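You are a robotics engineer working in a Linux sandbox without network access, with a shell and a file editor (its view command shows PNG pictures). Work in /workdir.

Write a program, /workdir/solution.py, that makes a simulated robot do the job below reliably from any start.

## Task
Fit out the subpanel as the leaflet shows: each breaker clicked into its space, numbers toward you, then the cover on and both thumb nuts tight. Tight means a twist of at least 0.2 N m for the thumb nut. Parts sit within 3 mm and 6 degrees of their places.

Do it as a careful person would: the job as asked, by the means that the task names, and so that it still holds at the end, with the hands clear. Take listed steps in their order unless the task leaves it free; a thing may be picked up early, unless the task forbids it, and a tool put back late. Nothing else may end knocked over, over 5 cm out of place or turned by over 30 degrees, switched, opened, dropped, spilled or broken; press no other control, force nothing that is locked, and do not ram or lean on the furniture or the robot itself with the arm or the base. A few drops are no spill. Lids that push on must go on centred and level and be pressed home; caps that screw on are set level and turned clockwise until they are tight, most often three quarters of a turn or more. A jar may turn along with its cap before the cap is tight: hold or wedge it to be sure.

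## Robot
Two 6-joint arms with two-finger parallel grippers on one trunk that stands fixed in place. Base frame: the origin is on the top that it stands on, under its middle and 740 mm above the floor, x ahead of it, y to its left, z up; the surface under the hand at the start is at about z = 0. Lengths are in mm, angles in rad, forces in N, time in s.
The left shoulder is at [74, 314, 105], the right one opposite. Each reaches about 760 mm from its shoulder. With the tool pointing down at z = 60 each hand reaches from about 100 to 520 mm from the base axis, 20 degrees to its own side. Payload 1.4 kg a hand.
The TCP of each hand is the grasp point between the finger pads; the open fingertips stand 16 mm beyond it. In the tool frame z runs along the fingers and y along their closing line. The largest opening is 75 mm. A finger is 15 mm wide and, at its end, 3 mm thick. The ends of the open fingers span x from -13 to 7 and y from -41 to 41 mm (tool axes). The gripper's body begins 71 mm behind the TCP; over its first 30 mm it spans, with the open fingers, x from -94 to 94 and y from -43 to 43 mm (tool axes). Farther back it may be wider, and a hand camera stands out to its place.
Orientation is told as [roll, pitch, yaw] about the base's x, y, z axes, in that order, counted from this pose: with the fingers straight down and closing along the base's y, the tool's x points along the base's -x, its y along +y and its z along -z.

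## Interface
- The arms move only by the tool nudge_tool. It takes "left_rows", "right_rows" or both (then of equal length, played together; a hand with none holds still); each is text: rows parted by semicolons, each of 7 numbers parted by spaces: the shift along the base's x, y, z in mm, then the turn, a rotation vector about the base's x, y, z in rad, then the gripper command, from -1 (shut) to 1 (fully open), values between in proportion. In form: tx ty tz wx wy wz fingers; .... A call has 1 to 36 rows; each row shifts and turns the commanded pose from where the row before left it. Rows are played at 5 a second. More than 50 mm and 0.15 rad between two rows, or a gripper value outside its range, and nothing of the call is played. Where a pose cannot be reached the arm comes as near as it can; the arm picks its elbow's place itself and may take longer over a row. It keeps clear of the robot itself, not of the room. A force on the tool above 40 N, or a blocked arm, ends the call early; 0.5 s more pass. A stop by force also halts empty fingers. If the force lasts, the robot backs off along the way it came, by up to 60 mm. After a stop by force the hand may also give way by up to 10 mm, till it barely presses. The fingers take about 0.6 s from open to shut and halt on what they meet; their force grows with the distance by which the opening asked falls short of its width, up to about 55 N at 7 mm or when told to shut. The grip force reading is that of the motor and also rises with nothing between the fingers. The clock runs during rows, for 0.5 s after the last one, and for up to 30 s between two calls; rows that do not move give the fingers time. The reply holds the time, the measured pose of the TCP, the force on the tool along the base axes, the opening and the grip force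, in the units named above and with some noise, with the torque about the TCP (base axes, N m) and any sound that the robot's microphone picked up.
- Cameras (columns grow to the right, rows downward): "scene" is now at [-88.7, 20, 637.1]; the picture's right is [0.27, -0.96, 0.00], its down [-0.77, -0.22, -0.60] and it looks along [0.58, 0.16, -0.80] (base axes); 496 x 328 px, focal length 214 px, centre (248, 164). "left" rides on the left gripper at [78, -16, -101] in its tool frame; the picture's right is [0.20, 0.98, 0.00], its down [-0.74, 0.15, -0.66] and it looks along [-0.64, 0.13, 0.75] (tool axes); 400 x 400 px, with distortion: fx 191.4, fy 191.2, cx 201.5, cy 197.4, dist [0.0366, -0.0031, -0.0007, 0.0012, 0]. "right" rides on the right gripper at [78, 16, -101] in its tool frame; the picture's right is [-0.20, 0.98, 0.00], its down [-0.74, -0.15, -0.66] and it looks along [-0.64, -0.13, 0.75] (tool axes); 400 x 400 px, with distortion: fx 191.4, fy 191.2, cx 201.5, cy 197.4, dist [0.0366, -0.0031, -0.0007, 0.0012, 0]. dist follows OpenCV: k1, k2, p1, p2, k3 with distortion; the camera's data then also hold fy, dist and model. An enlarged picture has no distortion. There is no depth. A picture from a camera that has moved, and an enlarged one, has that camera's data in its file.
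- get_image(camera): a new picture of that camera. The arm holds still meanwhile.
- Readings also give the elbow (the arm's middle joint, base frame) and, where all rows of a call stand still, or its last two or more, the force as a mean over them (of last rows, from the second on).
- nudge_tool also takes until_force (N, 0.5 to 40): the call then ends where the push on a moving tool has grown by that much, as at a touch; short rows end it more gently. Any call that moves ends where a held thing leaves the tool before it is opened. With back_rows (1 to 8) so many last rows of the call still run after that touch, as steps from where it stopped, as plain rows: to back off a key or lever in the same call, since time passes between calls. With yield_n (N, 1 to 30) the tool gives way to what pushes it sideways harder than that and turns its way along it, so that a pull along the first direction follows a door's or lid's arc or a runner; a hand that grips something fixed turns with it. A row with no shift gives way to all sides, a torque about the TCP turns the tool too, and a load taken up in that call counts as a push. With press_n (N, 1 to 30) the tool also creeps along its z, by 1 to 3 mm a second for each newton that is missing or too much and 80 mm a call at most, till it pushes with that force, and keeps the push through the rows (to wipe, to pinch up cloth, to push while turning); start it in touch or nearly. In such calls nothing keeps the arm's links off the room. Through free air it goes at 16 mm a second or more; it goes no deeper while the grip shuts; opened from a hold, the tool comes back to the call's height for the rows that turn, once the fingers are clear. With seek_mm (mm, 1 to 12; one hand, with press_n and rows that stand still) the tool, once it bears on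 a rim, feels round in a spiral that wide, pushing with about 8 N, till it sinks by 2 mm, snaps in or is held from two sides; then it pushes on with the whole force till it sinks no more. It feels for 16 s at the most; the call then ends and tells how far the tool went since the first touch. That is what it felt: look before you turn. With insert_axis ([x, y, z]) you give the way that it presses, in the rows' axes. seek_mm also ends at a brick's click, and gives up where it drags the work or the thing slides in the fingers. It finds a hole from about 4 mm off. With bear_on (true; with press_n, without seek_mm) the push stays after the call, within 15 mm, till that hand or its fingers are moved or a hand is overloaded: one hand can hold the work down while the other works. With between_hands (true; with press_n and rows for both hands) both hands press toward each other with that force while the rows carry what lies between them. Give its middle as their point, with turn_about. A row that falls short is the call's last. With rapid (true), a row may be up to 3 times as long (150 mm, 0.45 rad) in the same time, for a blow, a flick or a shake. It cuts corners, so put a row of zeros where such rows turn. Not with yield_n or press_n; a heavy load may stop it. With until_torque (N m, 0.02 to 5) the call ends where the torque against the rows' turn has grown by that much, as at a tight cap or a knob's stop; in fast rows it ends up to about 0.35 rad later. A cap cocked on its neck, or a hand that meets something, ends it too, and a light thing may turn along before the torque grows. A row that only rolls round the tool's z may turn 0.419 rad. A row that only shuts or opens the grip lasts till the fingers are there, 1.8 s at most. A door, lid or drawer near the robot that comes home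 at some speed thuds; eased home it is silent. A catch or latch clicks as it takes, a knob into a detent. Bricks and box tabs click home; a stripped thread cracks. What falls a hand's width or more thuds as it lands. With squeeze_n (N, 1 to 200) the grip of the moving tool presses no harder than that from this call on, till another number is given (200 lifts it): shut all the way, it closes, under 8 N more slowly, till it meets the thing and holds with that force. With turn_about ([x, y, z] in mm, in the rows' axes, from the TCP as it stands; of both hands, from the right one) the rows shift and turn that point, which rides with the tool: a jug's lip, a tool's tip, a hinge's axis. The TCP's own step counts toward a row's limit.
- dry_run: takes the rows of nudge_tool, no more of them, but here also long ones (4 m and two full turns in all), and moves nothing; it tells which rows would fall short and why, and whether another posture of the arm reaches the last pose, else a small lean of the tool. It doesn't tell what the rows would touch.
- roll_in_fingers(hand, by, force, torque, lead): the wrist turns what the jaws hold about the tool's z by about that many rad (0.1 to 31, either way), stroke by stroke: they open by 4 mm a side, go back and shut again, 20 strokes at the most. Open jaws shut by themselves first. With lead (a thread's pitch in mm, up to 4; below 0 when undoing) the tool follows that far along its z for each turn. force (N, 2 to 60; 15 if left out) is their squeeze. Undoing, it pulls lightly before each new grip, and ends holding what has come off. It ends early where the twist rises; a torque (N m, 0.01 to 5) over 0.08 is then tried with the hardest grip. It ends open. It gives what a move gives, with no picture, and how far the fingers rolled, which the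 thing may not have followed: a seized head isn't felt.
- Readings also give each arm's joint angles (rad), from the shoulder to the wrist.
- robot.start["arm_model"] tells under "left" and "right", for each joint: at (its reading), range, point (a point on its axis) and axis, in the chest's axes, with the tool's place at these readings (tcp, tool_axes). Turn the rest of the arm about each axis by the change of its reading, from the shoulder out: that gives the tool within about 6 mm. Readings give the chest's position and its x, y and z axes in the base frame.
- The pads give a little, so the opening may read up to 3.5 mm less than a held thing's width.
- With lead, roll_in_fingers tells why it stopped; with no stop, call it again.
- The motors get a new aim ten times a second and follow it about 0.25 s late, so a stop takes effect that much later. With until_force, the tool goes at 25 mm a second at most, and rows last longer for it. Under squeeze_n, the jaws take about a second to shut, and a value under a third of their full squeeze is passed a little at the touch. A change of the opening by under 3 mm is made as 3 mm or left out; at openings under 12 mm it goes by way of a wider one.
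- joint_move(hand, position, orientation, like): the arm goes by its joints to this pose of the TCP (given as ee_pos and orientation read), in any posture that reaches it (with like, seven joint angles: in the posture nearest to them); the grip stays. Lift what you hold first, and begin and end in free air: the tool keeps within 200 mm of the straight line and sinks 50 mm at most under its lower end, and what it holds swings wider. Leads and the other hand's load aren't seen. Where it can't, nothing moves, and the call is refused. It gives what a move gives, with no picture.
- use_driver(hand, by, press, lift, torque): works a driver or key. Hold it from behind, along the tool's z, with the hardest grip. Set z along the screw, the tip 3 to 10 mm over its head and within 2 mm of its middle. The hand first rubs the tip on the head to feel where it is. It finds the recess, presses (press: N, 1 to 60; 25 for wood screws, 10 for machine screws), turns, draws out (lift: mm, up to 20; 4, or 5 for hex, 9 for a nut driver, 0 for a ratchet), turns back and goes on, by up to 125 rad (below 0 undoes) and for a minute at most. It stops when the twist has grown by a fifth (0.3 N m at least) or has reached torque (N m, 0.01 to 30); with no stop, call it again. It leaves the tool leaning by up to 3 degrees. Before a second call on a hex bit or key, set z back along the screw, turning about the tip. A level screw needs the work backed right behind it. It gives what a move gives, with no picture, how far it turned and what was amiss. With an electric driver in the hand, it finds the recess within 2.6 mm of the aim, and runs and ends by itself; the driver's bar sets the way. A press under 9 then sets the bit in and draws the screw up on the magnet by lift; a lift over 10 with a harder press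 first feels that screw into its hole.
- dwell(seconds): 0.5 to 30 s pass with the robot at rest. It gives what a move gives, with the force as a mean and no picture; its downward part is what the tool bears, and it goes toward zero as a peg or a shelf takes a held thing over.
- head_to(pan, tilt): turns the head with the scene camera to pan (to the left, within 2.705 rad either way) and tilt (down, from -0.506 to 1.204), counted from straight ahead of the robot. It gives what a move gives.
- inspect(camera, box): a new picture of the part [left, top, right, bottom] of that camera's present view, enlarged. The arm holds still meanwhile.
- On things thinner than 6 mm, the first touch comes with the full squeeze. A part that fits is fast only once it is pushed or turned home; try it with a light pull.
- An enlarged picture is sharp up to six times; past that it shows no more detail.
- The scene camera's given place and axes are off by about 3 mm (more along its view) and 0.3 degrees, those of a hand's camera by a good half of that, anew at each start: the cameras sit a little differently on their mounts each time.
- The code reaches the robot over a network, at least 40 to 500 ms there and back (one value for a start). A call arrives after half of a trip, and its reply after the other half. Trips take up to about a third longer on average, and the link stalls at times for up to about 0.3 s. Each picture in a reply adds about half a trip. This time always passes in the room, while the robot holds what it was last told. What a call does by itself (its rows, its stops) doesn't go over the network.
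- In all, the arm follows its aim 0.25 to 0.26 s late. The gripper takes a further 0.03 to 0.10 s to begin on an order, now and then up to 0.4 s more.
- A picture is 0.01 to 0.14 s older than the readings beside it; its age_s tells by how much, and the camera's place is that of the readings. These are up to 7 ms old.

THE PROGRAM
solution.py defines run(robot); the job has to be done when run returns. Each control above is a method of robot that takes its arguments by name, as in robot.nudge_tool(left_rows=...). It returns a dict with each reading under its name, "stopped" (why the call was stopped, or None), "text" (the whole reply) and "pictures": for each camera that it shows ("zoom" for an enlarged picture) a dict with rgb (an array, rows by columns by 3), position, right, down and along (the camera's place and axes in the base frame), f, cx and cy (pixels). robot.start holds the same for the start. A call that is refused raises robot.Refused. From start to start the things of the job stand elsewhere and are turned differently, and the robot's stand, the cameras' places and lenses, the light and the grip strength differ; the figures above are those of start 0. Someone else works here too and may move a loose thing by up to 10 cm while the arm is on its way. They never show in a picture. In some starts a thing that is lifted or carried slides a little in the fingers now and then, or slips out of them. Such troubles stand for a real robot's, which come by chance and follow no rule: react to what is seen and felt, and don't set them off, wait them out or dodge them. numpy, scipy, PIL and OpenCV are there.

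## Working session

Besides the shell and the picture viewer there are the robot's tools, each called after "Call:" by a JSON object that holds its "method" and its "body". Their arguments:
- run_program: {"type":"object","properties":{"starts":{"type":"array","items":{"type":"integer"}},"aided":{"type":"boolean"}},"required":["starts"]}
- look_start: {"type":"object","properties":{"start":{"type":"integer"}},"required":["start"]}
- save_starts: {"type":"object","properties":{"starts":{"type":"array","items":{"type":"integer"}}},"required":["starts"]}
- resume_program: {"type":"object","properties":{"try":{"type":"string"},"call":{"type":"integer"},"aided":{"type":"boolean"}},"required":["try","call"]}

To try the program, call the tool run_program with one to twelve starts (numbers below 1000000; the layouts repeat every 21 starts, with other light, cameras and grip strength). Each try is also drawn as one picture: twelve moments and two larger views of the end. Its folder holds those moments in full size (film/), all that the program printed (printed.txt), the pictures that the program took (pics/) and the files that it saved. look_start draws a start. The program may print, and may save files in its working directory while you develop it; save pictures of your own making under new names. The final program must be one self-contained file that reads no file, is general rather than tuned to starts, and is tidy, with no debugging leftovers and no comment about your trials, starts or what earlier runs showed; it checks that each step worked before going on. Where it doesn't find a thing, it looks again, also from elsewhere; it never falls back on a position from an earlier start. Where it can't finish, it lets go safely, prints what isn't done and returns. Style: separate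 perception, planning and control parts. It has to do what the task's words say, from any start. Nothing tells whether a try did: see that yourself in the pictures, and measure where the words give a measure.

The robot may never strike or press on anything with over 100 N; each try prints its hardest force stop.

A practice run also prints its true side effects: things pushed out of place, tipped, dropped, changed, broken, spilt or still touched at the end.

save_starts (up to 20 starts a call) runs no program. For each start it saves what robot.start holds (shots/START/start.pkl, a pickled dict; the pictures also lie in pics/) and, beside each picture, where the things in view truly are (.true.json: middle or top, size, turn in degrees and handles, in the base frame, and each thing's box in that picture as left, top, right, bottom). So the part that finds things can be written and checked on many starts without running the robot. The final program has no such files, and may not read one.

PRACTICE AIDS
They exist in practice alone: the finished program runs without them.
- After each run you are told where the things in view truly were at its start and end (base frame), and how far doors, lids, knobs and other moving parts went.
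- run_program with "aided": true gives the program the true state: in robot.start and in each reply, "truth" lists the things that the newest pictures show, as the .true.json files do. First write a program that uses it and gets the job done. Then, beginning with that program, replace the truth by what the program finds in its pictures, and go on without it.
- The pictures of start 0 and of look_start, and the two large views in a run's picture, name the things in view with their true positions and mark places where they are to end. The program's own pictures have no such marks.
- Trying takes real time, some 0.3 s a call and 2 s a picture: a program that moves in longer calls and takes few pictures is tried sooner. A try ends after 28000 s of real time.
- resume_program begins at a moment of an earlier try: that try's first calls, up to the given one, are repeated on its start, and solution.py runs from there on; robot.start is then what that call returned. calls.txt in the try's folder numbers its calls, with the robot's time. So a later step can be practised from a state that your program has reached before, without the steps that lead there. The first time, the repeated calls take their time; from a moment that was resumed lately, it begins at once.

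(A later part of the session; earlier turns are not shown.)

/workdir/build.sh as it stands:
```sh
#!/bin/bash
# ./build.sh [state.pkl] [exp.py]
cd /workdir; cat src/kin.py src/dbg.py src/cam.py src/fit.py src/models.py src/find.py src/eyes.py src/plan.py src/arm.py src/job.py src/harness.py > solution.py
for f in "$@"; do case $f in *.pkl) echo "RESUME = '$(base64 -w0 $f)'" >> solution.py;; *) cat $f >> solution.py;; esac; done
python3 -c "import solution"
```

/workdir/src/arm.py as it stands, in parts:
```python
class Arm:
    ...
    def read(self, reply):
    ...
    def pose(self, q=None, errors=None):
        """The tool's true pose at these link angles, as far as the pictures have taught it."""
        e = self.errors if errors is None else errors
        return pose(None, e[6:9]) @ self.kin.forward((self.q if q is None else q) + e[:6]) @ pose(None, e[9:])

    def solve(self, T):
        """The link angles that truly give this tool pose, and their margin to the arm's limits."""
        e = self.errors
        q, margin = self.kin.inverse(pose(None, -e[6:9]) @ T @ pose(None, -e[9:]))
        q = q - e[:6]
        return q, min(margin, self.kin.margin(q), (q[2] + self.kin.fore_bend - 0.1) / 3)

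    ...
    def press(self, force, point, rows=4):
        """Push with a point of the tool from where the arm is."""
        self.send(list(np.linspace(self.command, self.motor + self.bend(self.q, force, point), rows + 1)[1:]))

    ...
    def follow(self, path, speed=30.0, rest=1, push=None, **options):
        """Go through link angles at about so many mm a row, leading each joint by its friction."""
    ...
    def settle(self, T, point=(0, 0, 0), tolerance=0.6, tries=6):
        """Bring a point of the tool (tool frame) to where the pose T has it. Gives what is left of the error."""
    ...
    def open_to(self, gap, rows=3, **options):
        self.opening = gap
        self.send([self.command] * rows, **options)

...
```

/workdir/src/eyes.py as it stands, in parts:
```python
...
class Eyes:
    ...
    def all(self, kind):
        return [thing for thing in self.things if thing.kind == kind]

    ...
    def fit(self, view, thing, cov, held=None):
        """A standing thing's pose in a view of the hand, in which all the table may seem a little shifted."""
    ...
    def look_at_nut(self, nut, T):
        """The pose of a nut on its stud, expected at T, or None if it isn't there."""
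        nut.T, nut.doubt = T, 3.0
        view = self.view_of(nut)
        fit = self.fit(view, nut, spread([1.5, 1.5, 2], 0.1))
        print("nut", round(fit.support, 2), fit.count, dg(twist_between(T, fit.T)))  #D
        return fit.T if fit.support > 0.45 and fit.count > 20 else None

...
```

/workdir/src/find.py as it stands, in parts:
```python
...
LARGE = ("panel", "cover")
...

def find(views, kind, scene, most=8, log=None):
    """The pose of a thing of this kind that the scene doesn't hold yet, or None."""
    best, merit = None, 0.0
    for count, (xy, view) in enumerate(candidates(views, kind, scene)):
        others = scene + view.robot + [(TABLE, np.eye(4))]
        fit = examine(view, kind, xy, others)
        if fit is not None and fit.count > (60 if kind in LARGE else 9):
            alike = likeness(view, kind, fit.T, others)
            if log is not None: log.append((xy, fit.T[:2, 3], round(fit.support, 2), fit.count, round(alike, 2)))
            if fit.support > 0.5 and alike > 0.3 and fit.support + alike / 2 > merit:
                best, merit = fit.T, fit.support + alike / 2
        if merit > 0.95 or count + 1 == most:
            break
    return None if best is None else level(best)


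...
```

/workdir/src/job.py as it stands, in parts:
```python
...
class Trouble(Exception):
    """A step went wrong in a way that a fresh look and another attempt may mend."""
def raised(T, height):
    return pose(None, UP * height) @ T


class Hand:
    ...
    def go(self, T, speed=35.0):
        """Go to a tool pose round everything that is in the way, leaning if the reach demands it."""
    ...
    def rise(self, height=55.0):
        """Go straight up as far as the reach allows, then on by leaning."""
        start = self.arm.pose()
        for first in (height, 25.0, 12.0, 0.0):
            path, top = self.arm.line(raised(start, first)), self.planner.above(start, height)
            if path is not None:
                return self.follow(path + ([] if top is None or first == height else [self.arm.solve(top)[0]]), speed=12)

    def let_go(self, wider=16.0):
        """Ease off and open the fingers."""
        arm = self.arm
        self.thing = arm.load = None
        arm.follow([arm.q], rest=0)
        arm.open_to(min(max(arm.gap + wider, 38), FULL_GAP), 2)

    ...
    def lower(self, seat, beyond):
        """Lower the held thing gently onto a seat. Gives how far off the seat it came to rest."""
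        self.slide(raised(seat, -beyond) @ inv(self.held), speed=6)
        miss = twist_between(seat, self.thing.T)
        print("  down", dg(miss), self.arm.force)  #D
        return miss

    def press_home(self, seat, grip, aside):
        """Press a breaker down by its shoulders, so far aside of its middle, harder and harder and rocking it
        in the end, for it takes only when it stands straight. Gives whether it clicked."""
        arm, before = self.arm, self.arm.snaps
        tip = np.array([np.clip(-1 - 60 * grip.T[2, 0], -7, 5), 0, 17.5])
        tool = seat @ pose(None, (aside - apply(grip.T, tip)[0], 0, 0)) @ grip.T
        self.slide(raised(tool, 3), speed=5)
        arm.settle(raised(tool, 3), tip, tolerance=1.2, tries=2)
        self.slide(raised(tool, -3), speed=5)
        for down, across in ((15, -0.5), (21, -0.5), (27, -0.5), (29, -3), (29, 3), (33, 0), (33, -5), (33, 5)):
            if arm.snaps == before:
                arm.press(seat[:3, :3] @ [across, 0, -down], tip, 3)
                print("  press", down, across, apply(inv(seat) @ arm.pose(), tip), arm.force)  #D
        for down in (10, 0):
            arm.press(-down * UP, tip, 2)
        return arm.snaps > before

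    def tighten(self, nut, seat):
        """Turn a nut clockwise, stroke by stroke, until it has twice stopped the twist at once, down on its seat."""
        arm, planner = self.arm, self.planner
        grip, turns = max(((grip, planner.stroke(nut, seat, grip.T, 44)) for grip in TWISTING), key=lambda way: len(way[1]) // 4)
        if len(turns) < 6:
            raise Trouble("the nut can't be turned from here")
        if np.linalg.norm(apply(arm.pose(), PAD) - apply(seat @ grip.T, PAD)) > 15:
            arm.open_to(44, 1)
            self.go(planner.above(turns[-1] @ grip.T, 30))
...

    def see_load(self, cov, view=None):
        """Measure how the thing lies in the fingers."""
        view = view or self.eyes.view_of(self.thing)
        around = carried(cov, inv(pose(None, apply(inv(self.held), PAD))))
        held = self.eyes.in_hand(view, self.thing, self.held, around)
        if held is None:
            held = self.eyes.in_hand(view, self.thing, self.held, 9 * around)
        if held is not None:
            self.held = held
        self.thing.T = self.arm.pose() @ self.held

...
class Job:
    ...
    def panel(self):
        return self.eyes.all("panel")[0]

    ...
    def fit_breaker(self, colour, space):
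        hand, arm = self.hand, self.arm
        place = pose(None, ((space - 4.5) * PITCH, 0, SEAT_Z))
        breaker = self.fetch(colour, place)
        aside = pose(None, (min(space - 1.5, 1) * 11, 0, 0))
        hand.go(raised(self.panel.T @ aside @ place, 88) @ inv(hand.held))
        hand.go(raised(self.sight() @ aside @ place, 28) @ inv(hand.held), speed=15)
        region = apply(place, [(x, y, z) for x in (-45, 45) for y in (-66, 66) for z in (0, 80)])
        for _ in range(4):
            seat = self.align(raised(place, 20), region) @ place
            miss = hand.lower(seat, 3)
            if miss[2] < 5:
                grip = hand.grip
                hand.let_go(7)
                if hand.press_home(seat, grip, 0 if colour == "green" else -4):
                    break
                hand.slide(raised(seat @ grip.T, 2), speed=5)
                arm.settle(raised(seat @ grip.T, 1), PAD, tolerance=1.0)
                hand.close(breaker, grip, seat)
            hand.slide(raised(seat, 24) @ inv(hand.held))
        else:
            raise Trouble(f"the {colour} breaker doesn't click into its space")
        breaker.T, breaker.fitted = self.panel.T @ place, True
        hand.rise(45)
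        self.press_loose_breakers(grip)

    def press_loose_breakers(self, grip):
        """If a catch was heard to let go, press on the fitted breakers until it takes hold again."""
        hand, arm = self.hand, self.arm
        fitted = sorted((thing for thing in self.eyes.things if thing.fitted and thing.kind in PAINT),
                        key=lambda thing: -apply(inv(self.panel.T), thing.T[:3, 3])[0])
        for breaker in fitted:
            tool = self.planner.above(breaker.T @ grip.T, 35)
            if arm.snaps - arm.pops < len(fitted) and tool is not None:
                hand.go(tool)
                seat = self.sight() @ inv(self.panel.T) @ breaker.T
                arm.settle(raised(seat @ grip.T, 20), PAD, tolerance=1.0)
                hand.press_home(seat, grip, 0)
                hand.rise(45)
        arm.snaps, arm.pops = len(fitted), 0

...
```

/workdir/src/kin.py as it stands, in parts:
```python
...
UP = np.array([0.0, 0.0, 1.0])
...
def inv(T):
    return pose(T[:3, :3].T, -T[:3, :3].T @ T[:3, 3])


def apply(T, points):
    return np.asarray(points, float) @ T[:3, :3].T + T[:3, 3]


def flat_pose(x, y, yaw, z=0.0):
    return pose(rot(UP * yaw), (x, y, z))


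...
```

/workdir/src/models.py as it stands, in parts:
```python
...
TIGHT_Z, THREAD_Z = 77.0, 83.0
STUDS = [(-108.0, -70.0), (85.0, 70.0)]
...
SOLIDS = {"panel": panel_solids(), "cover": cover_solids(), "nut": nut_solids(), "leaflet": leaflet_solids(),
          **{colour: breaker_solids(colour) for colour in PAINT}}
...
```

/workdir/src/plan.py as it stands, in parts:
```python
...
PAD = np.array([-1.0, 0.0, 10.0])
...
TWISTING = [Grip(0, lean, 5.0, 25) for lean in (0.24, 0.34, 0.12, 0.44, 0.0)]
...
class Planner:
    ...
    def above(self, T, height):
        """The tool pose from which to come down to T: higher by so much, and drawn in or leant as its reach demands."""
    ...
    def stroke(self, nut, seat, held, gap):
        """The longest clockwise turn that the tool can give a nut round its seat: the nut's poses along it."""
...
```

```bash
cd /workdir; grep -E "===|press|down|heard|Trouble" runs/021_start2/printed.txt | cut -c1-120 | head -70; ls runs/021_start2/*.pkl
```

```text
=== finding the parts  t=0
=== the green breaker in space 1  t=22
  down [ 0.  -0.2 13.2  0.8  0.7 -0.2] [ 1.6 -0.5 10.5]
  down [ 1.3 -2.4 14.3  0.8  0.8  0.3] [2.6 0.3 7.3]
  down [ 0.6 -2.2 15.1  1.2  0.9 -0.1] [ 2.7 -0.8  7.3]
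  down [-1.   0.3 -1.   0.1  0.2 -0.2] [ 2.5 -0.6  4.8]
  press 15 -0.5 [ 0.4 -0.4 45.1] [ 0.4 -1.2 13.1]
   REPLY {'heard': 'snap'}
  press 21 -0.5 [ 0.5 -0.5 43.4] [ 1.  -0.6 18.7]
=== the red breaker in space 3  t=141
  down [ 1.   0.2  0.4  0.   0.  -0.3] [ 3.9 -1.6  2.3]
  press 15 -0.5 [-4.   0.2 45.5] [-2.2  0.5 12.1]
   REPLY {'heard': 'snap'}
  press 21 -0.5 [-3.1 -0.4 43.6] [ 0.3 -0.8 19. ]
=== the blue breaker in space 4  t=201
  down [-0.4  0.7 -0.1  0.2  0.2  0.1] [ 0.6 -1.   5.5]
  press 15 -0.5 [-3.8 -0.5 46.6] [ 3.1 -0.8 13.8]
   REPLY {'heard': 'snap'}
  press 21 -0.5 [-3.8 -0.6 44.7] [ 0.1  0.  18.7]
=== the white breaker in space 5  t=260
  down [-0.7  0.  -0.7 -0.1 -0.   0. ] [ 1.1 -1.1  4.4]
  press 15 -0.5 [-4.4  1.  45.4] [ 0.7 -0.2 13. ]
   REPLY {'heard': 'snap'}
  press 21 -0.5 [-3.6  0.3 43.8] [-0.1 -0.4 19.1]
=== the red breaker in space 6  t=312
  down [-0.4  0.4  0.6  0.2  0.2  0.2] [ 1.  -1.6  4.3]
  press 15 -0.5 [-4.4  0.6 46.1] [-0.2 -1.  11.2]
   REPLY {'heard': 'snap'}
  press 21 -0.5 [-4.3  0.4 44.4] [ 0.  -1.  18.2]
=== the yellow breaker in space 7  t=367
  down [ 0.1 -0.1 -0.7  0.1  0.   0.1] [1.6 0.1 4.9]
  press 15 -0.5 [-4.9  1.1 46. ] [-0.9 -0.4 11.6]
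   REPLY {'heard': 'snap'}
  press 21 -0.5 [-4.8  1.1 44.5] [ 0.  -1.8 19.2]
=== the blue breaker in space 8  t=458
  down [-0.2 -0.2  0.7  0.   0.   0.1] [ 0.1 -1.7  5.1]
  press 15 -0.5 [-3.9 -0.3 46.9] [ 0.7 -0.5 12.5]
   REPLY {'heard': 'snap'}
  press 21 -0.5 [-4.1 -1.  45.2] [-0.9 -0.4 20.1]
=== the cover  t=546
  down [ 0.6 -1.3  2.1  0.2  0.1 -0.2] [ 5.4 -2.8  4.4]
=== the first thumb nut  t=657
  down [ 0.2 -0.1 -0.4 -0.1 -0.2  0. ] [1.2 0.1 1.1]
Trouble with the first thumb nut: the nut doesn't come tight.
=== the first thumb nut  t=1042
=== the second thumb nut  t=1284
  down [ 0.3 -0.2  4.8  0.   0.   0. ] [ 0.9 -1.9  6.6]
Trouble with the second thumb nut: the nut doesn't come tight.
=== the second thumb nut  t=1677
runs/021_start2/state_cover_in_hand_421.pkl
runs/021_start2/state_nut_in_hand_455.pkl
runs/021_start2/state_nut_in_hand_731.pkl
runs/021_start2/state_nut_started_472.pkl
runs/021_start2/state_nut_started_603.pkl
runs/021_start2/state_nut_started_745.pkl
runs/021_start2/state_nut_started_869.pkl
runs/021_start2/state_step10_718.pkl
runs/021_start2/state_step11_982.pkl
runs/021_start2/state_step1_18.pkl
runs/021_start2/state_step2_102.pkl
runs/021_start2/state_step3_144.pkl
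runs/021_start2/state_step4_183.pkl
runs/021_start2/state_step5_218.pkl
runs/021_start2/state_step6_256.pkl
runs/021_start2/state_step7_314.pkl
runs/021_start2/state_step8_370.pkl
runs/021_start2/state_step9_442.pkl
```

```bash
cd /workdir; awk '/=== the first thumb nut/{f=1} f' runs/021_start2/printed.txt | sed -e "s/   REPLY {'stopped': 'stopped in//; s/; the commanded pose.*//" | cut -c1-100 | head -150
```

```text
=== the first thumb nut  t=657
move nut B0.2 None
look nut 0.74 193 True [ 0.6  0.5 -0.1 -0.2  0.4  1.4]
move nut B0.2 None
grasp nut [ 0.9 -0.2  0.9] [ 0.1 -0.3  1.3]
lifted 24.7 [-0.4  0.7 -3.6] lag [-10.5 -15.9 -12.8   9.3 -13.6  -0.1]
in hand 0.9 185 [ 1.4  0.3 -0.6 -0.6 -0.1 -0.1]
  off [-1.6 -0.9 -0.6]
panel 0.77 252 [-1.2 -3.  -0.1 -0.2 -0.2 -0.1]
in hand 0.94 41 [ 0.1 -0.2  0.1 -0.  -0.2 -0. ]
panel 0.76 256 [-1.6 -2.   0.6 -0.  -0.  -0. ]
in hand 0.9 41 [-0.1 -0.1 -0.1 -0.1 -0.  -0. ]
  aligned [-0.6  0.1 -1.  -0.   0.2  0. ]
in hand 0.9 186 [-0.   0.2  0.  -0.   0.3  0.1]
stud 0.85 49 [-0.3 -0.   0.   0.   0.   0. ]
  down [ 0.2 -0.1 -0.4 -0.1 -0.2  0. ] [1.2 0.1 1.1]
  started [ 2.3  2.6 -1.6] 32
nut 0.79 239 [ 0.  -1.8 -1.  -0.3  0.1  0. ]
  stroke 0 3.4 0 23.9 [ 1.8  0.2 14.6]
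  stroke 1 6.9 0 24.7 [ 1.3 -0.4 13.3]
  stroke 2 10.3 0 23.6 [ 1.9 -0.3 13.9]
  stroke 3 13.8 0 24.7 [ 0.9 -0.9 14.2]
nut 0.75 225 [-0.7 -3.  -0.9 -0.3  0.   0. ]
  stroke 4 17.2 0 23.6 [ 1.6 -1.  13.1]
 row 4 (left hand): the torque grew by the amount asked
  stroke 5 17.3 1 24.7 [-0.7 -0.8 13.7]
nut 0.76 234 [ 0.4 -2.  -1.1 -0.3 -0.1 -0. ]
  stroke 6 20.8 0 24.3 [ 1.5 -0.4 12.2]
  stroke 7 24.2 0 23.9 [ 1.3 -0.9 12.7]
nut 0.74 237 [-0.2 -2.  -0.8 -0.1 -0.   0. ]
  stroke 8 27.7 0 24.7 [ 1.2 -1.  12.7]
  stroke 9 31.1 0 23.9 [ 1.6 -0.5 13.4]
 row 6 (left hand): the torque grew by the amount asked
  stroke 10 31.3 1 24.7 [-0.1 -0.1 12.4]
nut 0.73 234 [ 0.5 -1.8 -1.1 -0.2 -0.   0. ]
 row 36 (left hand): the torque grew by the amount asked
  stroke 11 34.7 0 23.9 [ 1.  -0.2 11.6]
nut 0.73 225 [-0.8 -3.  -0.6 -0.2  0.   0. ]
 row 6 (left hand): the torque grew by the amount asked
  stroke 12 35.1 1 23.6 [-3.1 -1.9 12.9]
nut 0.75 241 [ 0.9 -0.9 -0.6 -0.2 -0.1 -0. ]
 row 21 (left hand): the held thing left the tool
  stroke 13 36.8 0 0.0 [-13.9  14.2  16.2]
 row 12 (left hand): the held thing left the tool
  stroke 14 37.8 0 0.0 [-18.4   1.1  15.8]
  stroke 15 41.2 0 24.7 [ 1.  -1.2 11.9]
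nut 0.77 225 [-0.3 -2.7 -0.7 -0.2 -0.1 -0. ]
 row 13 (left hand): the held thing left the tool
  stroke 16 42.4 0 0.0 [-17.9   2.7  16.3]
 row 15 (left hand): the held thing left the tool
  stroke 17 43.6 0 0.0 [-18.    5.8  16.1]
 row 6 (left hand): the torque grew by the amount asked
  stroke 18 43.9 1 24.3 [-4.  -3.2 12.8]
Trouble with the first thumb nut: the nut doesn't come tight.
=== the first thumb nut  t=1042
nut 0.76 223 [-0.3 -2.7 -6.6 -0.2 -0.1  0. ]
 row 14 (left hand): the held thing left the tool
  stroke 0 1.2 0 0.0 [-19.1   2.   13.5]
 row 14 (left hand): the held thing left the tool
  stroke 1 2.4 0 0.0 [-18.6   5.6  14.2]
 row 12 (left hand): the held thing left the tool
  stroke 2 3.4 0 0.0 [-18.5  -1.7  14. ]
 row 15 (left hand): the held thing left the tool
  stroke 3 4.7 0 0.0 [-18.8   4.5  14.5]
nut 0.72 224 [ 0.8 -1.6 -5.8 -0.2 -0.1  0. ]
 row 13 (left hand): the torque grew by the amount asked
  stroke 4 5.7 1 24.3 [-5.4  1.4 13. ]
nut 0.73 227 [ 2.1 -0.9 -6.  -0.3 -0.1  0.1]
  stroke 5 9.1 0 24.3 [ 2.3  0.1 14.3]
 row 16 (left hand): the held thing left the tool
  stroke 6 10.4 0 0.0 [-17.5   7.3  16.3]
  stroke 7 13.8 0 23.9 [ 2.9  0.2 13. ]
nut 0.78 223 [-0.1 -2.5 -4.3 -0.2 -0.1  0. ]
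 row 5 (left hand): the torque grew by the amount asked
  stroke 8 14.1 1 23.9 [-0.9 -0.5 13.4]
nut 0.74 235 [ 1.1 -0.6 -4.2 -0.2 -0.  -0. ]
 row 20 (left hand): the held thing left the tool
  stroke 9 15.9 0 0.0 [-13.5  13.2  17.1]
 row 15 (left hand): the held thing left the tool
  stroke 10 17.2 0 0.0 [-16.9   7.5  16.5]
  stroke 11 20.7 0 23.9 [ 1.8 -0.7 12.6]
nut 0.77 222 [-0.5 -3.  -3.2 -0.2 -0.1 -0. ]
 row 6 (left hand): the torque grew by the amount asked
  stroke 12 21.0 1 23.9 [-1.4 -1.  13.1]
nut 0.69 236 [ 1.3 -1.1 -3.3 -0.2 -0.1 -0. ]
  stroke 13 24.4 0 23.9 [ 1.8 -0.3 13. ]
 row 7 (left hand): the torque grew by the amount asked
  stroke 14 24.8 1 23.9 [-0.9 -0.2 13. ]
nut 0.73 235 [ 1.  -1.2 -2.7 -0.1 -0.   0.1]
 row 5 (left hand): the torque grew by the amount asked
  stroke 15 24.9 2 24.7 [ 1.3  1.2 13.4]
=== the second thumb nut  t=1284
move nut A0.2 None
look nut 0.74 201 True [-2.8 14.9 -0.7 -0.1  0.2  1.1]
move nut A0.2 None
grasp nut [ 0.2 -0.2 -0.4] [-0.1 -0.2  2.1]
lifted 23.9 [ 0.2  0.8 -2.6] lag [ -5.2 -25.  -22.7  13.2 -11.1  -7.5]
in hand 0.84 151 [-1.8 -2.2  0.3 -0.1  0.3 -0.7]
  off [ 1.7  2.1 -0.5]
panel 0.67 432 [-0.1 -0.2  1.1  0.1  0.3 -0.4]
in hand 0.78 37 [-0.1 -0.2 -0.1  0.3 -0.3 -0. ]
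panel 0.67 392 [ 1.4  0.5  1.3  0.2  0.4 -0.4]
in hand 0.82 37 [-0.1 -0.1 -0.2  0.1 -0.1  0. ]
  aligned [-1.9 -0.9 -0.7  0.1 -0.2  0.1]
panel 0.67 390 [ 1.8  0.3  1.   0.1  0.3 -0.5]
in hand 0.8 37 [-0.  -0.  -0.1  0.1  0.1  0. ]
  aligned [-1.2  0.1  0.4  0.3  0.1 -0.1]
in hand 0.91 150 [ 0.1  0.2  0.2 -0.6  0.5 -0.2]
stud 0.77 69 [-1.   0.5  0.  -0.  -0.   0. ]
  down [ 0.3 -0.2  4.8  0.   0.   0. ] [ 0.9 -1.9  6.6]
  started [ 1.6 -0.7 -3.1] 32
nut 0.81 244 [-0.5 -1.3 -1.1 -0.3  0.1 -0. ]
  stroke 0 3.4 0 24.7 [ 0.1 -0.7 13.7]
  stroke 1 6.9 0 23.9 [ 0.8 -1.2 13.6]
 row 22 (left hand): the torque grew by the amount asked
  stroke 2 8.9 1 24.7 [ 1.5 -0.6 14.1]
nut 0.81 245 [-0.9 -0.9 -0.9 -0.2  0.1 -0. ]
  stroke 3 12.3 0 24.3 [ 1.7 -0.5 12.7]
nut 0.82 239 [-1.5 -1.4 -0.9 -0.3  0.   0. ]
  stroke 4 15.8 0 24.3 [ 0.2 -0.8 13.3]
 row 5 (left hand): the torque grew by the amount asked
  stroke 5 16.0 1 24.3 [ 0.6  0.6 13.9]
nut 0.81 236 [-0.8 -0.7 -0.8 -0.1 -0.   0. ]
  stroke 6 19.4 0 23.6 [ 1.  -1.3 12.3]
  stroke 7 22.9 0 24.7 [ 1.9 -1.1 11. ]
nut 0.84 239 [-1.1 -1.2 -0.9 -0.2  0.1  0. ]
  stroke 8 26.3 0 23.9 [-0.3 -1.2 12.6]
  stroke 9 29.8 0 24.7 [ 0.4 -1.2 13. ]
  stroke 10 33.2 0 23.9 [-0.  -1.2 13.6]
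  stroke 11 36.6 0 24.7 [-0.6 -1.1 14.1]
nut 0.8 229 [-0.6 -1.2 -0.5 -0.2  0.1  0. ]
 row 12 (left hand): the held thing left the tool
  stroke 12 37.7 0 0.0 [-12.4  11.5  18.5]
 row 13 (left hand): the held thing left the tool
  stroke 13 38.8 0 0.0 [-10.1  15.3  17.5]
 row 13 (left hand): the held thing left the tool
  stroke 14 40.0 0 0.0 [-9.2 16.1 16.5]
 row 17 (left hand): the held thing left the tool
  stroke 15 41.5 0 0.0 [-6.1 18.  17.1]
nut 0.8 241 [ 0.2 -0.6 -0.3 -0.2  0.2  0. ]
 row 15 (left hand): the held thing left the tool
  stroke 16 42.8 0 0.0 [-7.9 16.5 18.2]
  stroke 17 46.2 0 24.3 [ 1.5 -1.3 12.6]
 row 6 (left hand): the torque grew by the amount asked
  stroke 18 46.4 1 23.9 [ 0.   0.8 13.4]
Trouble with the second thumb nut: the nut doesn't come tight.
=== the second thumb nut  t=1677
nut 0.83 221 [-1.3 -1.3 -6.4 -0.2  0.1  0. ]
 row 10 (left hand): the held thing left the tool
  stroke 0 0.8 0 0.0 [-14.7  10.6  14.3]
```

```bash
cd /workdir; cat > exp.py <<'EOF'
def EXPERIMENT(job):
    hand, arm, eyes, planner = job.hand, job.arm, job.eyes, job.planner
    seat = job.panel.T @ flat_pose(*STUDS[0], 0, TIGHT_Z)
    nut = [n for n in eyes.all("nut") if n.fitted][0]
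    grip, turns = max(((grip, planner.stroke(nut, seat, grip.T, 44)) for grip in TWISTING), key=lambda way: len(way[1]) // 4)
    shift, turned = np.zeros(3), 0
    def tq():
        return "lag6 %.0f tz %.2f" % ((arm.motor - arm.command)[5] * 1e3, arm.reply[arm.side + "_torque"][2])
    def twist(path, step, thr):
        """rows of about `step` rad"""
        start = arm.q[5]
        path = [q for q in path if q[5] < arm.q[5] - 0.03]
        if not path: return None
        kw = {} if thr is None else dict(until_torque=thr)
        arm.follow(path, rest=0, speed=step * 120, **kw)
        return start - arm.q[5]
    def begin(look):
        nonlocal shift
        tools = [pose(None, shift) @ T @ grip.T for T in turns]
        path = [arm.solve(T)[0] for T in tools]
        hand.follow([q for q in path[::-1] if q[5] > arm.q[5]] or path[:1])
        if look:
            seen = eyes.look_at_nut(nut, raised(seat, max(6 - turned / 6.28, 0)))
            shift = (seen[:3, 3] - seat[:3, 3]) * [1, 1, 0]
            print("EXP height %.2f turned %.1f" % (seen[2, 3] - TIGHT_Z, turned))
            tools = [pose(None, shift) @ T @ grip.T for T in turns]
            path = [arm.solve(T)[0] for T in tools]
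        arm.settle(tools[0], PAD, tolerance=2.0, tries=2)
        arm.open_to(0, 2)
        return path
    plan = [(0.12, 0.15), (0.12, 0.2), (0.06, 0.15), (0.12, 0.25), (0.06, 0.1), (0.12, 0.2), (0.12, 0.25), (0.12, 0.2), (0.12, 0.25), (0.12, 0.2), (0.12, 0.2), (0.12, 0.2), (0.12, 0.2)]
    tight = False
    for n, (step, thr) in enumerate(plan):
        path = begin(n % 3 == 0 or n > 9)
        turned += twist(path[:3], 0.12, None)
        print("EXP pre", n, tq(), arm.gap, arm.reply[arm.side + "_grasp_force"])
        quick = 0
        for k in range(5):
            d = twist(path, step, thr)
            if d is None: break
            turned += d
            print("EXP  stroke", step, thr, "went %.2f" % d, "torque" in arm.halt, tq(), arm.gap, apply(inv(seat) @ arm.pose(), PAD))
            if arm.gap < 10: quick = 9; break
            if not arm.halt: break
            quick += d < 0.4
        hand.let_go(44 - arm.gap)
        if quick >= 4 and turned > 30: break
    for step, thr in ((0.12, 0.3), (0.06, 0.3), (0.03, 0.25), (0.12, 0.4), (0.06, 0.4), (0.12, None), (0.12, 0.25)):
        turned = 99
        path = begin(thr == 0.25)
        for k in range(3):
            here = [i for i, q in enumerate(path) if q[5] < arm.q[5] - 0.03][0]
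            d = twist(path[:here + (2 if thr is None else 5)], step, thr)
            print("EXP  tight", step, thr, "went %.2f" % d, "torque" in arm.halt, tq(), arm.gap, apply(inv(seat) @ arm.pose(), PAD))
            if arm.gap < 10: break
        hand.let_go(44 - arm.gap)
EOF
./build.sh runs/021_start2/state_nut_started_472.pkl exp.py && echo ok
```

```text
ok
```

Call:
{"method": "resume_program", "body": {"try": "021_start2", "call": 472}}

```text
start 2: the program ran to its end; ended at 1065 s after 176 calls; force stops 0; side effects: none; picture: runs/022_start2/film.png
truly, at the start (base frame, mm): kitchen subpanel middle [396.0, 241.0, 45.0], turned -125.0 degrees; panel cover middle [741.0, 375.0, 11.0], turned -133.0 degrees; green double breaker middle [56.0, 95.0, 36.0], turned -107.0 degrees; red breaker middle [518.0, 424.0, 36.0], turned -150.0 degrees; blue breaker middle [137.0, -6.0, 36.0], turned -145.0 degrees; white breaker middle [537.0, 530.0, 36.0], turned -158.0 degrees; red breaker middle [151.0, 150.0, 36.0], turned -103.0 degrees; yellow breaker middle [612.0, 630.0, 36.0], turned -102.0 degrees; blue breaker middle [680.0, 541.0, 36.0], turned -141.0 degrees; thumb nut middle [373.0, -25.0, 8.0], turned -117.0 degrees; thumb nut middle [243.0, 83.0, 8.0], turned -131.0 degrees; subpanel leaflet middle [573.0, -45.0, 133.0], turned -142.0 degrees
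truly, at the end (base frame, mm): kitchen subpanel middle [396.0, 241.0, 45.0], turned -125.0 degrees; panel cover middle [395.0, 241.0, 85.0], turned -125.0 degrees; green double breaker middle [440.0, 303.0, 62.0], turned -126.0 degrees; red breaker middle [374.0, 210.0, 62.0], turned -125.0 degrees; blue breaker middle [403.0, 251.0, 62.0], turned -124.0 degrees; white breaker middle [389.0, 230.0, 62.0], turned -124.0 degrees; red breaker middle [418.0, 272.0, 62.0], turned -125.0 degrees; yellow breaker middle [359.0, 189.0, 62.0], turned -125.0 degrees; blue breaker middle [345.0, 168.0, 62.0], turned -125.0 degrees; thumb nut middle [373.0, -25.0, 8.0], turned -117.0 degrees; thumb nut middle [400.0, 369.0, 85.0], turned 40.0 degrees; subpanel leaflet middle [573.0, -45.0, 133.0], turned -142.0 degrees
0.25 went 0.00 True lag6 2 tz 0.09 23.9 [ 0.7 -0.  13.9]
   REPLY {'stopped': 'stopped in row 4 (left hand): the torque grew by the amount asked; the commanded pose is now the measured one'}
EXP  tight 0.03 0.25 went 0.00 True lag6 2 tz 0.12 23.9 [ 0.7 -0.  13.9]
   REPLY {'stopped': 'stopped in row 4 (left hand): the torque grew by the amount asked; the commanded pose is now the measured one'}
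EXP  tight 0.03 0.25 went 0.00 True lag6 1 tz 0.08 23.9 [ 0.6  0.1 13.9]
   REPLY {'stopped': 'stopped in row 3 (left hand): the torque grew by the amount asked; the commanded pose is now the measured one'}
EXP  tight 0.12 0.4 went 0.04 True lag6 33 tz 0.23 23.9 [-0.  -0.3 12.3]
EXP  tight 0.12 0.4 went 0.45 False lag6 35 tz 0.06 24.3 [-0.5  0.7 12.9]
   REPLY {'stopped': 'stopped in row 4 (left hand): the torque grew by the amount asked; the commanded pose is now the measured one'}
EXP  tight 0.12 0.4 went 0.16 True lag6 28 tz 0.21 23.9 [-0.5  0.4 12.3]
   REPLY {'stopped': 'stopped in row 4 (left hand): the torque grew by the amount asked; the commanded pose is now the measured one'}
EXP  tight 0.06 0.4 went 0.02 True lag6 8 tz 0.13 23.9 [ 0.4 -0.  15.5]
   REPLY {'stopped': 'stopped in row 4 (left hand): the torque grew by the amount asked; the commanded pose is now the measured one'}
EXP  tight 0.06 0.4 went 0.01 True lag6 1 tz 0.11 23.9 [ 0.3  0.  15.5]
   REPLY {'stopped': 'stopped in row 5 (left hand): the torque grew by the amount asked; the commanded pose is now the measured one'}
EXP  tight 0.06 0.4 went 0.00 True lag6 3 tz 0.07 23.9 [ 0.5  0.3 15.6]
EXP  tight 0.12 None went 0.11 False lag6 107 tz 0.68 24.3 [ 0.3  0.6 12.8]
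EXP  tight 0.12 None went 0.13 False lag6 84 tz 0.55 24.7 [-0.3 -0.1 13.3]
EXP  tight 0.12 None went 0.12 False lag6 69 tz 0.37 24.7 [ 0.3  0.6 13.2]
nut 0.74 239 [ 0.9 -1.7 -0.5 -0.2 -0.1  0. ]
EXP height -0.51 turned 99.0
   REPLY {'stopped': 'stopped in row 3 (left hand): the torque grew by the amount asked; the commanded pose is now the measured one'}
EXP  tight 0.12 0.25 went 0.04 True lag6 11 tz 0.12 23.9 [-0.  -0.4 13.7]
   REPLY {'stopped': 'stopped in row 3 (left hand): the torque grew by the amount asked; the commanded pose is now the measured one'}
EXP  tight 0.12 0.25 went 0.02 True lag6 8 tz 0.13 23.9 [-0.3 -0.1 13.7]
   REPLY {'stopped': 'stopped in row 3 (left hand): the torque grew by the amount asked; the commanded pose is now the measured one'}
EXP  tight 0.12 0.25 went 0.02 True lag6 16 tz 0.15 23.9 [-0.  -0.  13.6]
```

```bash
cd /workdir; grep -E "EXP|heard|Error|line " runs/022_start2/printed.txt | cut -c1-120
```

```text
EXP height 5.19 turned 0.0
EXP pre 0 lag6 38 tz 0.06 23.9 59.5
EXP  stroke 0.12 0.15 went 3.27 False lag6 44 tz 0.07 23.9 [ 2.3 -0.3 12.2]
EXP pre 1 lag6 34 tz 0.06 24.7 59.2
EXP  stroke 0.12 0.2 went 3.26 False lag6 46 tz 0.04 24.7 [ 1.8 -0.4 14.1]
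EXP pre 2 lag6 38 tz 0.05 23.9 58.8
EXP  stroke 0.06 0.15 went 3.29 False lag6 26 tz 0.06 23.9 [ 0.7 -1.2 14.5]
EXP height 3.19 turned 10.4
EXP pre 3 lag6 31 tz 0.05 24.7 59.4
EXP  stroke 0.12 0.25 went 3.26 False lag6 42 tz 0.05 24.7 [ 2.  -0.6 13.4]
EXP pre 4 lag6 35 tz 0.02 23.9 58.8
EXP  stroke 0.06 0.1 went 3.29 False lag6 16 tz 0.08 23.6 [ 1.6 -1.5 13.9]
EXP pre 5 lag6 29 tz 0.06 24.7 59.3
EXP  stroke 0.12 0.2 went 3.27 False lag6 35 tz 0.04 24.7 [ 2.4 -0.4 13.9]
EXP height 1.62 turned 20.8
EXP pre 6 lag6 18 tz 0.07 23.9 58.8
EXP  stroke 0.12 0.25 went 3.26 False lag6 36 tz 0.06 23.6 [ 2.3 -0.6 13.9]
EXP pre 7 lag6 18 tz 0.07 24.7 58.7
EXP  stroke 0.12 0.2 went 3.26 False lag6 31 tz 0.10 24.7 [ 2.6 -0.4 13.5]
EXP pre 8 lag6 30 tz 0.05 23.9 58.7
EXP  stroke 0.12 0.25 went 3.27 False lag6 32 tz 0.08 23.9 [ 1.6 -1.4 13.8]
EXP height 0.08 turned 31.1
EXP pre 9 lag6 23 tz 0.06 24.7 58.9
EXP  stroke 0.12 0.2 went 3.26 False lag6 40 tz 0.25 24.7 [ 2.6 -0.7 13.5]
EXP height -0.28 turned 34.6
EXP pre 10 lag6 44 tz 0.38 23.9 59.5
EXP  stroke 0.12 0.2 went 1.70 True lag6 25 tz 0.21 23.9 [ 1.5  1.3 15.2]
EXP  stroke 0.12 0.2 went 0.03 True lag6 21 tz 0.16 24.3 [ 0.6  1.3 14.8]
EXP  stroke 0.12 0.2 went 0.03 True lag6 6 tz -0.01 24.3 [ 0.4  1.1 15. ]
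EXP  stroke 0.12 0.2 went 0.04 True lag6 8 tz 0.03 24.3 [ 0.9  1.6 14.7]
EXP  stroke 0.12 0.2 went 0.05 True lag6 14 tz 0.09 24.7 [ 0.6  1.9 14.9]
EXP  tight 0.12 0.3 went 0.03 True lag6 16 tz 0.16 24.3 [-0.4 -0.6 11.7]
EXP  tight 0.12 0.3 went 0.04 True lag6 4 tz -0.01 24.3 [-0.  -0.2 11.7]
EXP  tight 0.12 0.3 went 0.04 True lag6 5 tz 0.03 24.7 [ 0.1 -0.1 11.8]
EXP  tight 0.06 0.3 went 0.03 True lag6 7 tz 0.08 24.3 [-0.2 -0.8 12.4]
EXP  tight 0.06 0.3 went 0.01 True lag6 0 tz 0.03 24.3 [-0.3 -1.  12.4]
EXP  tight 0.06 0.3 went 0.01 True lag6 1 tz 0.04 24.3 [-0.  -0.8 12.3]
EXP height -0.27 turned 99.0
EXP  tight 0.03 0.25 went 0.00 True lag6 2 tz 0.09 23.9 [ 0.7 -0.  13.9]
EXP  tight 0.03 0.25 went 0.00 True lag6 2 tz 0.12 23.9 [ 0.7 -0.  13.9]
EXP  tight 0.03 0.25 went 0.00 True lag6 1 tz 0.08 23.9 [ 0.6  0.1 13.9]
EXP  tight 0.12 0.4 went 0.04 True lag6 33 tz 0.23 23.9 [-0.  -0.3 12.3]
EXP  tight 0.12 0.4 went 0.45 False lag6 35 tz 0.06 24.3 [-0.5  0.7 12.9]
EXP  tight 0.12 0.4 went 0.16 True lag6 28 tz 0.21 23.9 [-0.5  0.4 12.3]
EXP  tight 0.06 0.4 went 0.02 True lag6 8 tz 0.13 23.9 [ 0.4 -0.  15.5]
EXP  tight 0.06 0.4 went 0.01 True lag6 1 tz 0.11 23.9 [ 0.3  0.  15.5]
EXP  tight 0.06 0.4 went 0.00 True lag6 3 tz 0.07 23.9 [ 0.5  0.3 15.6]
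EXP  tight 0.12 None went 0.11 False lag6 107 tz 0.68 24.3 [ 0.3  0.6 12.8]
EXP  tight 0.12 None went 0.13 False lag6 84 tz 0.55 24.7 [-0.3 -0.1 13.3]
EXP  tight 0.12 None went 0.12 False lag6 69 tz 0.37 24.7 [ 0.3  0.6 13.2]
EXP height -0.51 turned 99.0
EXP  tight 0.12 0.25 went 0.04 True lag6 11 tz 0.12 23.9 [-0.  -0.4 13.7]
EXP  tight 0.12 0.25 went 0.02 True lag6 8 tz 0.13 23.9 [-0.3 -0.1 13.7]
EXP  tight 0.12 0.25 went 0.02 True lag6 16 tz 0.15 23.9 [-0.  -0.  13.6]
```

```bash
cd /workdir
python3 - <<'EOF'
s=open('src/job.py').read()
a=s.index('    def tighten'); b=s.index('    def see_load')
s=s[:a]+'''    def twist(self, path, torque, push):
        """Turn the gripped nut along a stroke. Gives whether it stood firm against this torque three times running."""
        arm, firm, slow = self.arm, 0, True
        for _ in range(12):
            start = arm.q[5]
            ahead = [q for q in path if q[5] < start - 0.03]
            if len(ahead) < 3 or arm.gap < 20 or firm == 3:
                break
            arm.follow(ahead[:3] if slow else ahead, speed=7 if slow else 15, rest=0,
                       until_torque=torque if slow else 0.2, push=(-push * UP, PAD))
            slow = "torque" in arm.halt
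            firm = firm + 1 if slow and start - arm.q[5] < 0.15 else 0
        return firm == 3

    def tighten(self, nut, seat):
        """Turn a nut clockwise, stroke by stroke, until it is down on its seat and stands firm."""
        arm, planner = self.arm, self.planner
        grip, turns = max(((grip, planner.stroke(nut, seat, grip.T, 44)) for grip in TWISTING), key=lambda way: len(way[1]) // 4)
        if len(turns) < 8:
            raise Trouble("the nut can't be turned from here")
        if np.linalg.norm(apply(arm.pose(), PAD) - apply(seat @ grip.T, PAD)) > 15:
            arm.open_to(44, 1)
            self.go(planner.above(turns[-1] @ grip.T, 30))
        at, turned, firm = seat, 0.0, False
        height = nut.T[2, 3] - seat[2, 3]

        def stroke():
            return [arm.solve(pose(None, (at[:3, 3] - seat[:3, 3]) * [1, 1, 0]) @ T @ grip.T)[0] for T in turns]

        for count in range(int(65 / (0.1 * len(turns)))):
            self.follow([q for q in stroke()[::-1] if q[5] > arm.q[5]] or stroke()[:1])
            if count % 3 == 0 or firm:
                at = self.eyes.look_at_nut(nut, raised(seat, max(height - turned / (2 * np.pi), 0)))
                if at is None:
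                    self.eyes.things.remove(nut)
                    raise Trouble("the nut isn't on its stud")
            if firm and at[2, 3] > seat[2, 3] + 2:
                raise Trouble("the nut has jammed above its seat")
            if firm:
                nut.T = seat
                return self.rise(45)
            path = stroke()
            arm.settle(arm.pose(path[0]), PAD, tolerance=2.0, tries=2)
            arm.open_to(0, 2)
            if abs(arm.gap - grip.width) < 3.5:
                start = arm.q[5]
                firm = self.twist(path, 0.33 if turned < 45 else 0.24, 3.0 * (turned < 4))
                turned += start - arm.q[5]
                print("  stroke", count, "%.1f" % turned, firm, arm.gap, apply(inv(seat) @ arm.pose(), PAD))  #D
            self.let_go(44 - arm.gap)
        raise Trouble("the nut doesn't come tight")

'''+s[b:]
s=s.replace('''    def press_home(self, seat, grip, aside):
        """Press a breaker down by its shoulders, so far aside of its middle, harder and harder and rocking it
        in the end, for it takes only when it stands straight. Gives whether it clicked."""
        arm, before = self.arm, self.arm.snaps
''','''    def press_home(self, seat, grip, aside, latched):
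        """Press a breaker down by its shoulders, so far aside of its middle, until so many breakers are latched.
        It takes only when it stands straight, so the last pushes rock it."""
        arm = self.arm
''')
s=s.replace('''            if arm.snaps == before:
                arm.press(seat''','''            if arm.snaps - arm.pops < latched or down == 15:
                arm.press(seat''')
s=s.replace('''            arm.press(-down * UP, tip, 2)
        return arm.snaps > before
''','''            arm.press(-down * UP, tip, 2)
''')
s=s.replace('''            miss = hand.lower(seat, 3)
            if miss[2] < 5:
                grip = hand.grip
                hand.let_go(7)
                if hand.press_home(seat, grip, 0 if colour == "green" else -4):
                    break
''','''            snaps, pops = arm.snaps, arm.pops
            if hand.lower(seat, 3)[2] < 5:
                grip = hand.grip
                hand.let_go(7)
                hand.press_home(seat, grip, 0 if colour == "green" else -4, snaps - pops + 1)
                if arm.snaps > snaps:
                    break
''')
s=s.replace("hand.press_home(seat, grip, 0)\n","hand.press_home(seat, grip, 0, len(fitted))\n")
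open('src/job.py','w').write(s)
s=open('src/find.py').read()
s=s.replace('''def find(views, kind, scene, most=8, log=None):''','''def overlaps(kind, T, scene):
    """Whether a thing that stands at T would run through something in the scene."""
    points = apply(T, [solid.middle for solid in SOLIDS[kind]])
    inside = [(apply(inv(S), points) @ solid.planes[:, :3].T + solid.planes[:, 3] < 0).all(1).any()
              for solids, S in scene for solid in solids]
    return any(inside)


def find(views, kind, scene, most=8, log=None):''')
open('src/find.py','w').write(s)
EOF
grep -n "torque grew" src/*.py; sed -i "s/if odd(reply): print(\"   REPLY\", odd(reply))  #D/if odd(reply) and 'torque grew' not in str(reply.get('stopped')): print(\"   REPLY\", str(odd(reply)).replace('; the commanded pose is now the measured one',''))  #D/" src/arm.py; grep -n REPLY src/arm.py
```

```text
37:        if odd(reply) and 'torque grew' not in str(reply.get('stopped')): print("   REPLY", str(odd(reply)).replace('; the commanded pose is now the measured one',''))  #D
```

```bash
cd /workdir; python3 - <<'EOF'
s=open('src/find.py').read()
a=s.index('def overlaps'); b=s.index('def find(')
s=s[:a]+'''def overlaps(T, scene):
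    """Whether the place T on the table is taken by something in the scene."""
    point = T[:3, 3] * [1, 1, 0] + 1.5 * UP
    return any((solid.planes @ np.r_[apply(inv(S), point), 1] < 0).all() for solids, S in scene for solid in solids)


'''+s[b:]
s=s.replace("if fit is not None and fit.count > (60 if kind in LARGE else 9):","if fit is not None and fit.count > (60 if kind in LARGE else 9) and not overlaps(fit.T, scene):")
open('src/find.py','w').write(s)
EOF
./build.sh
```

```text
(no output)
```

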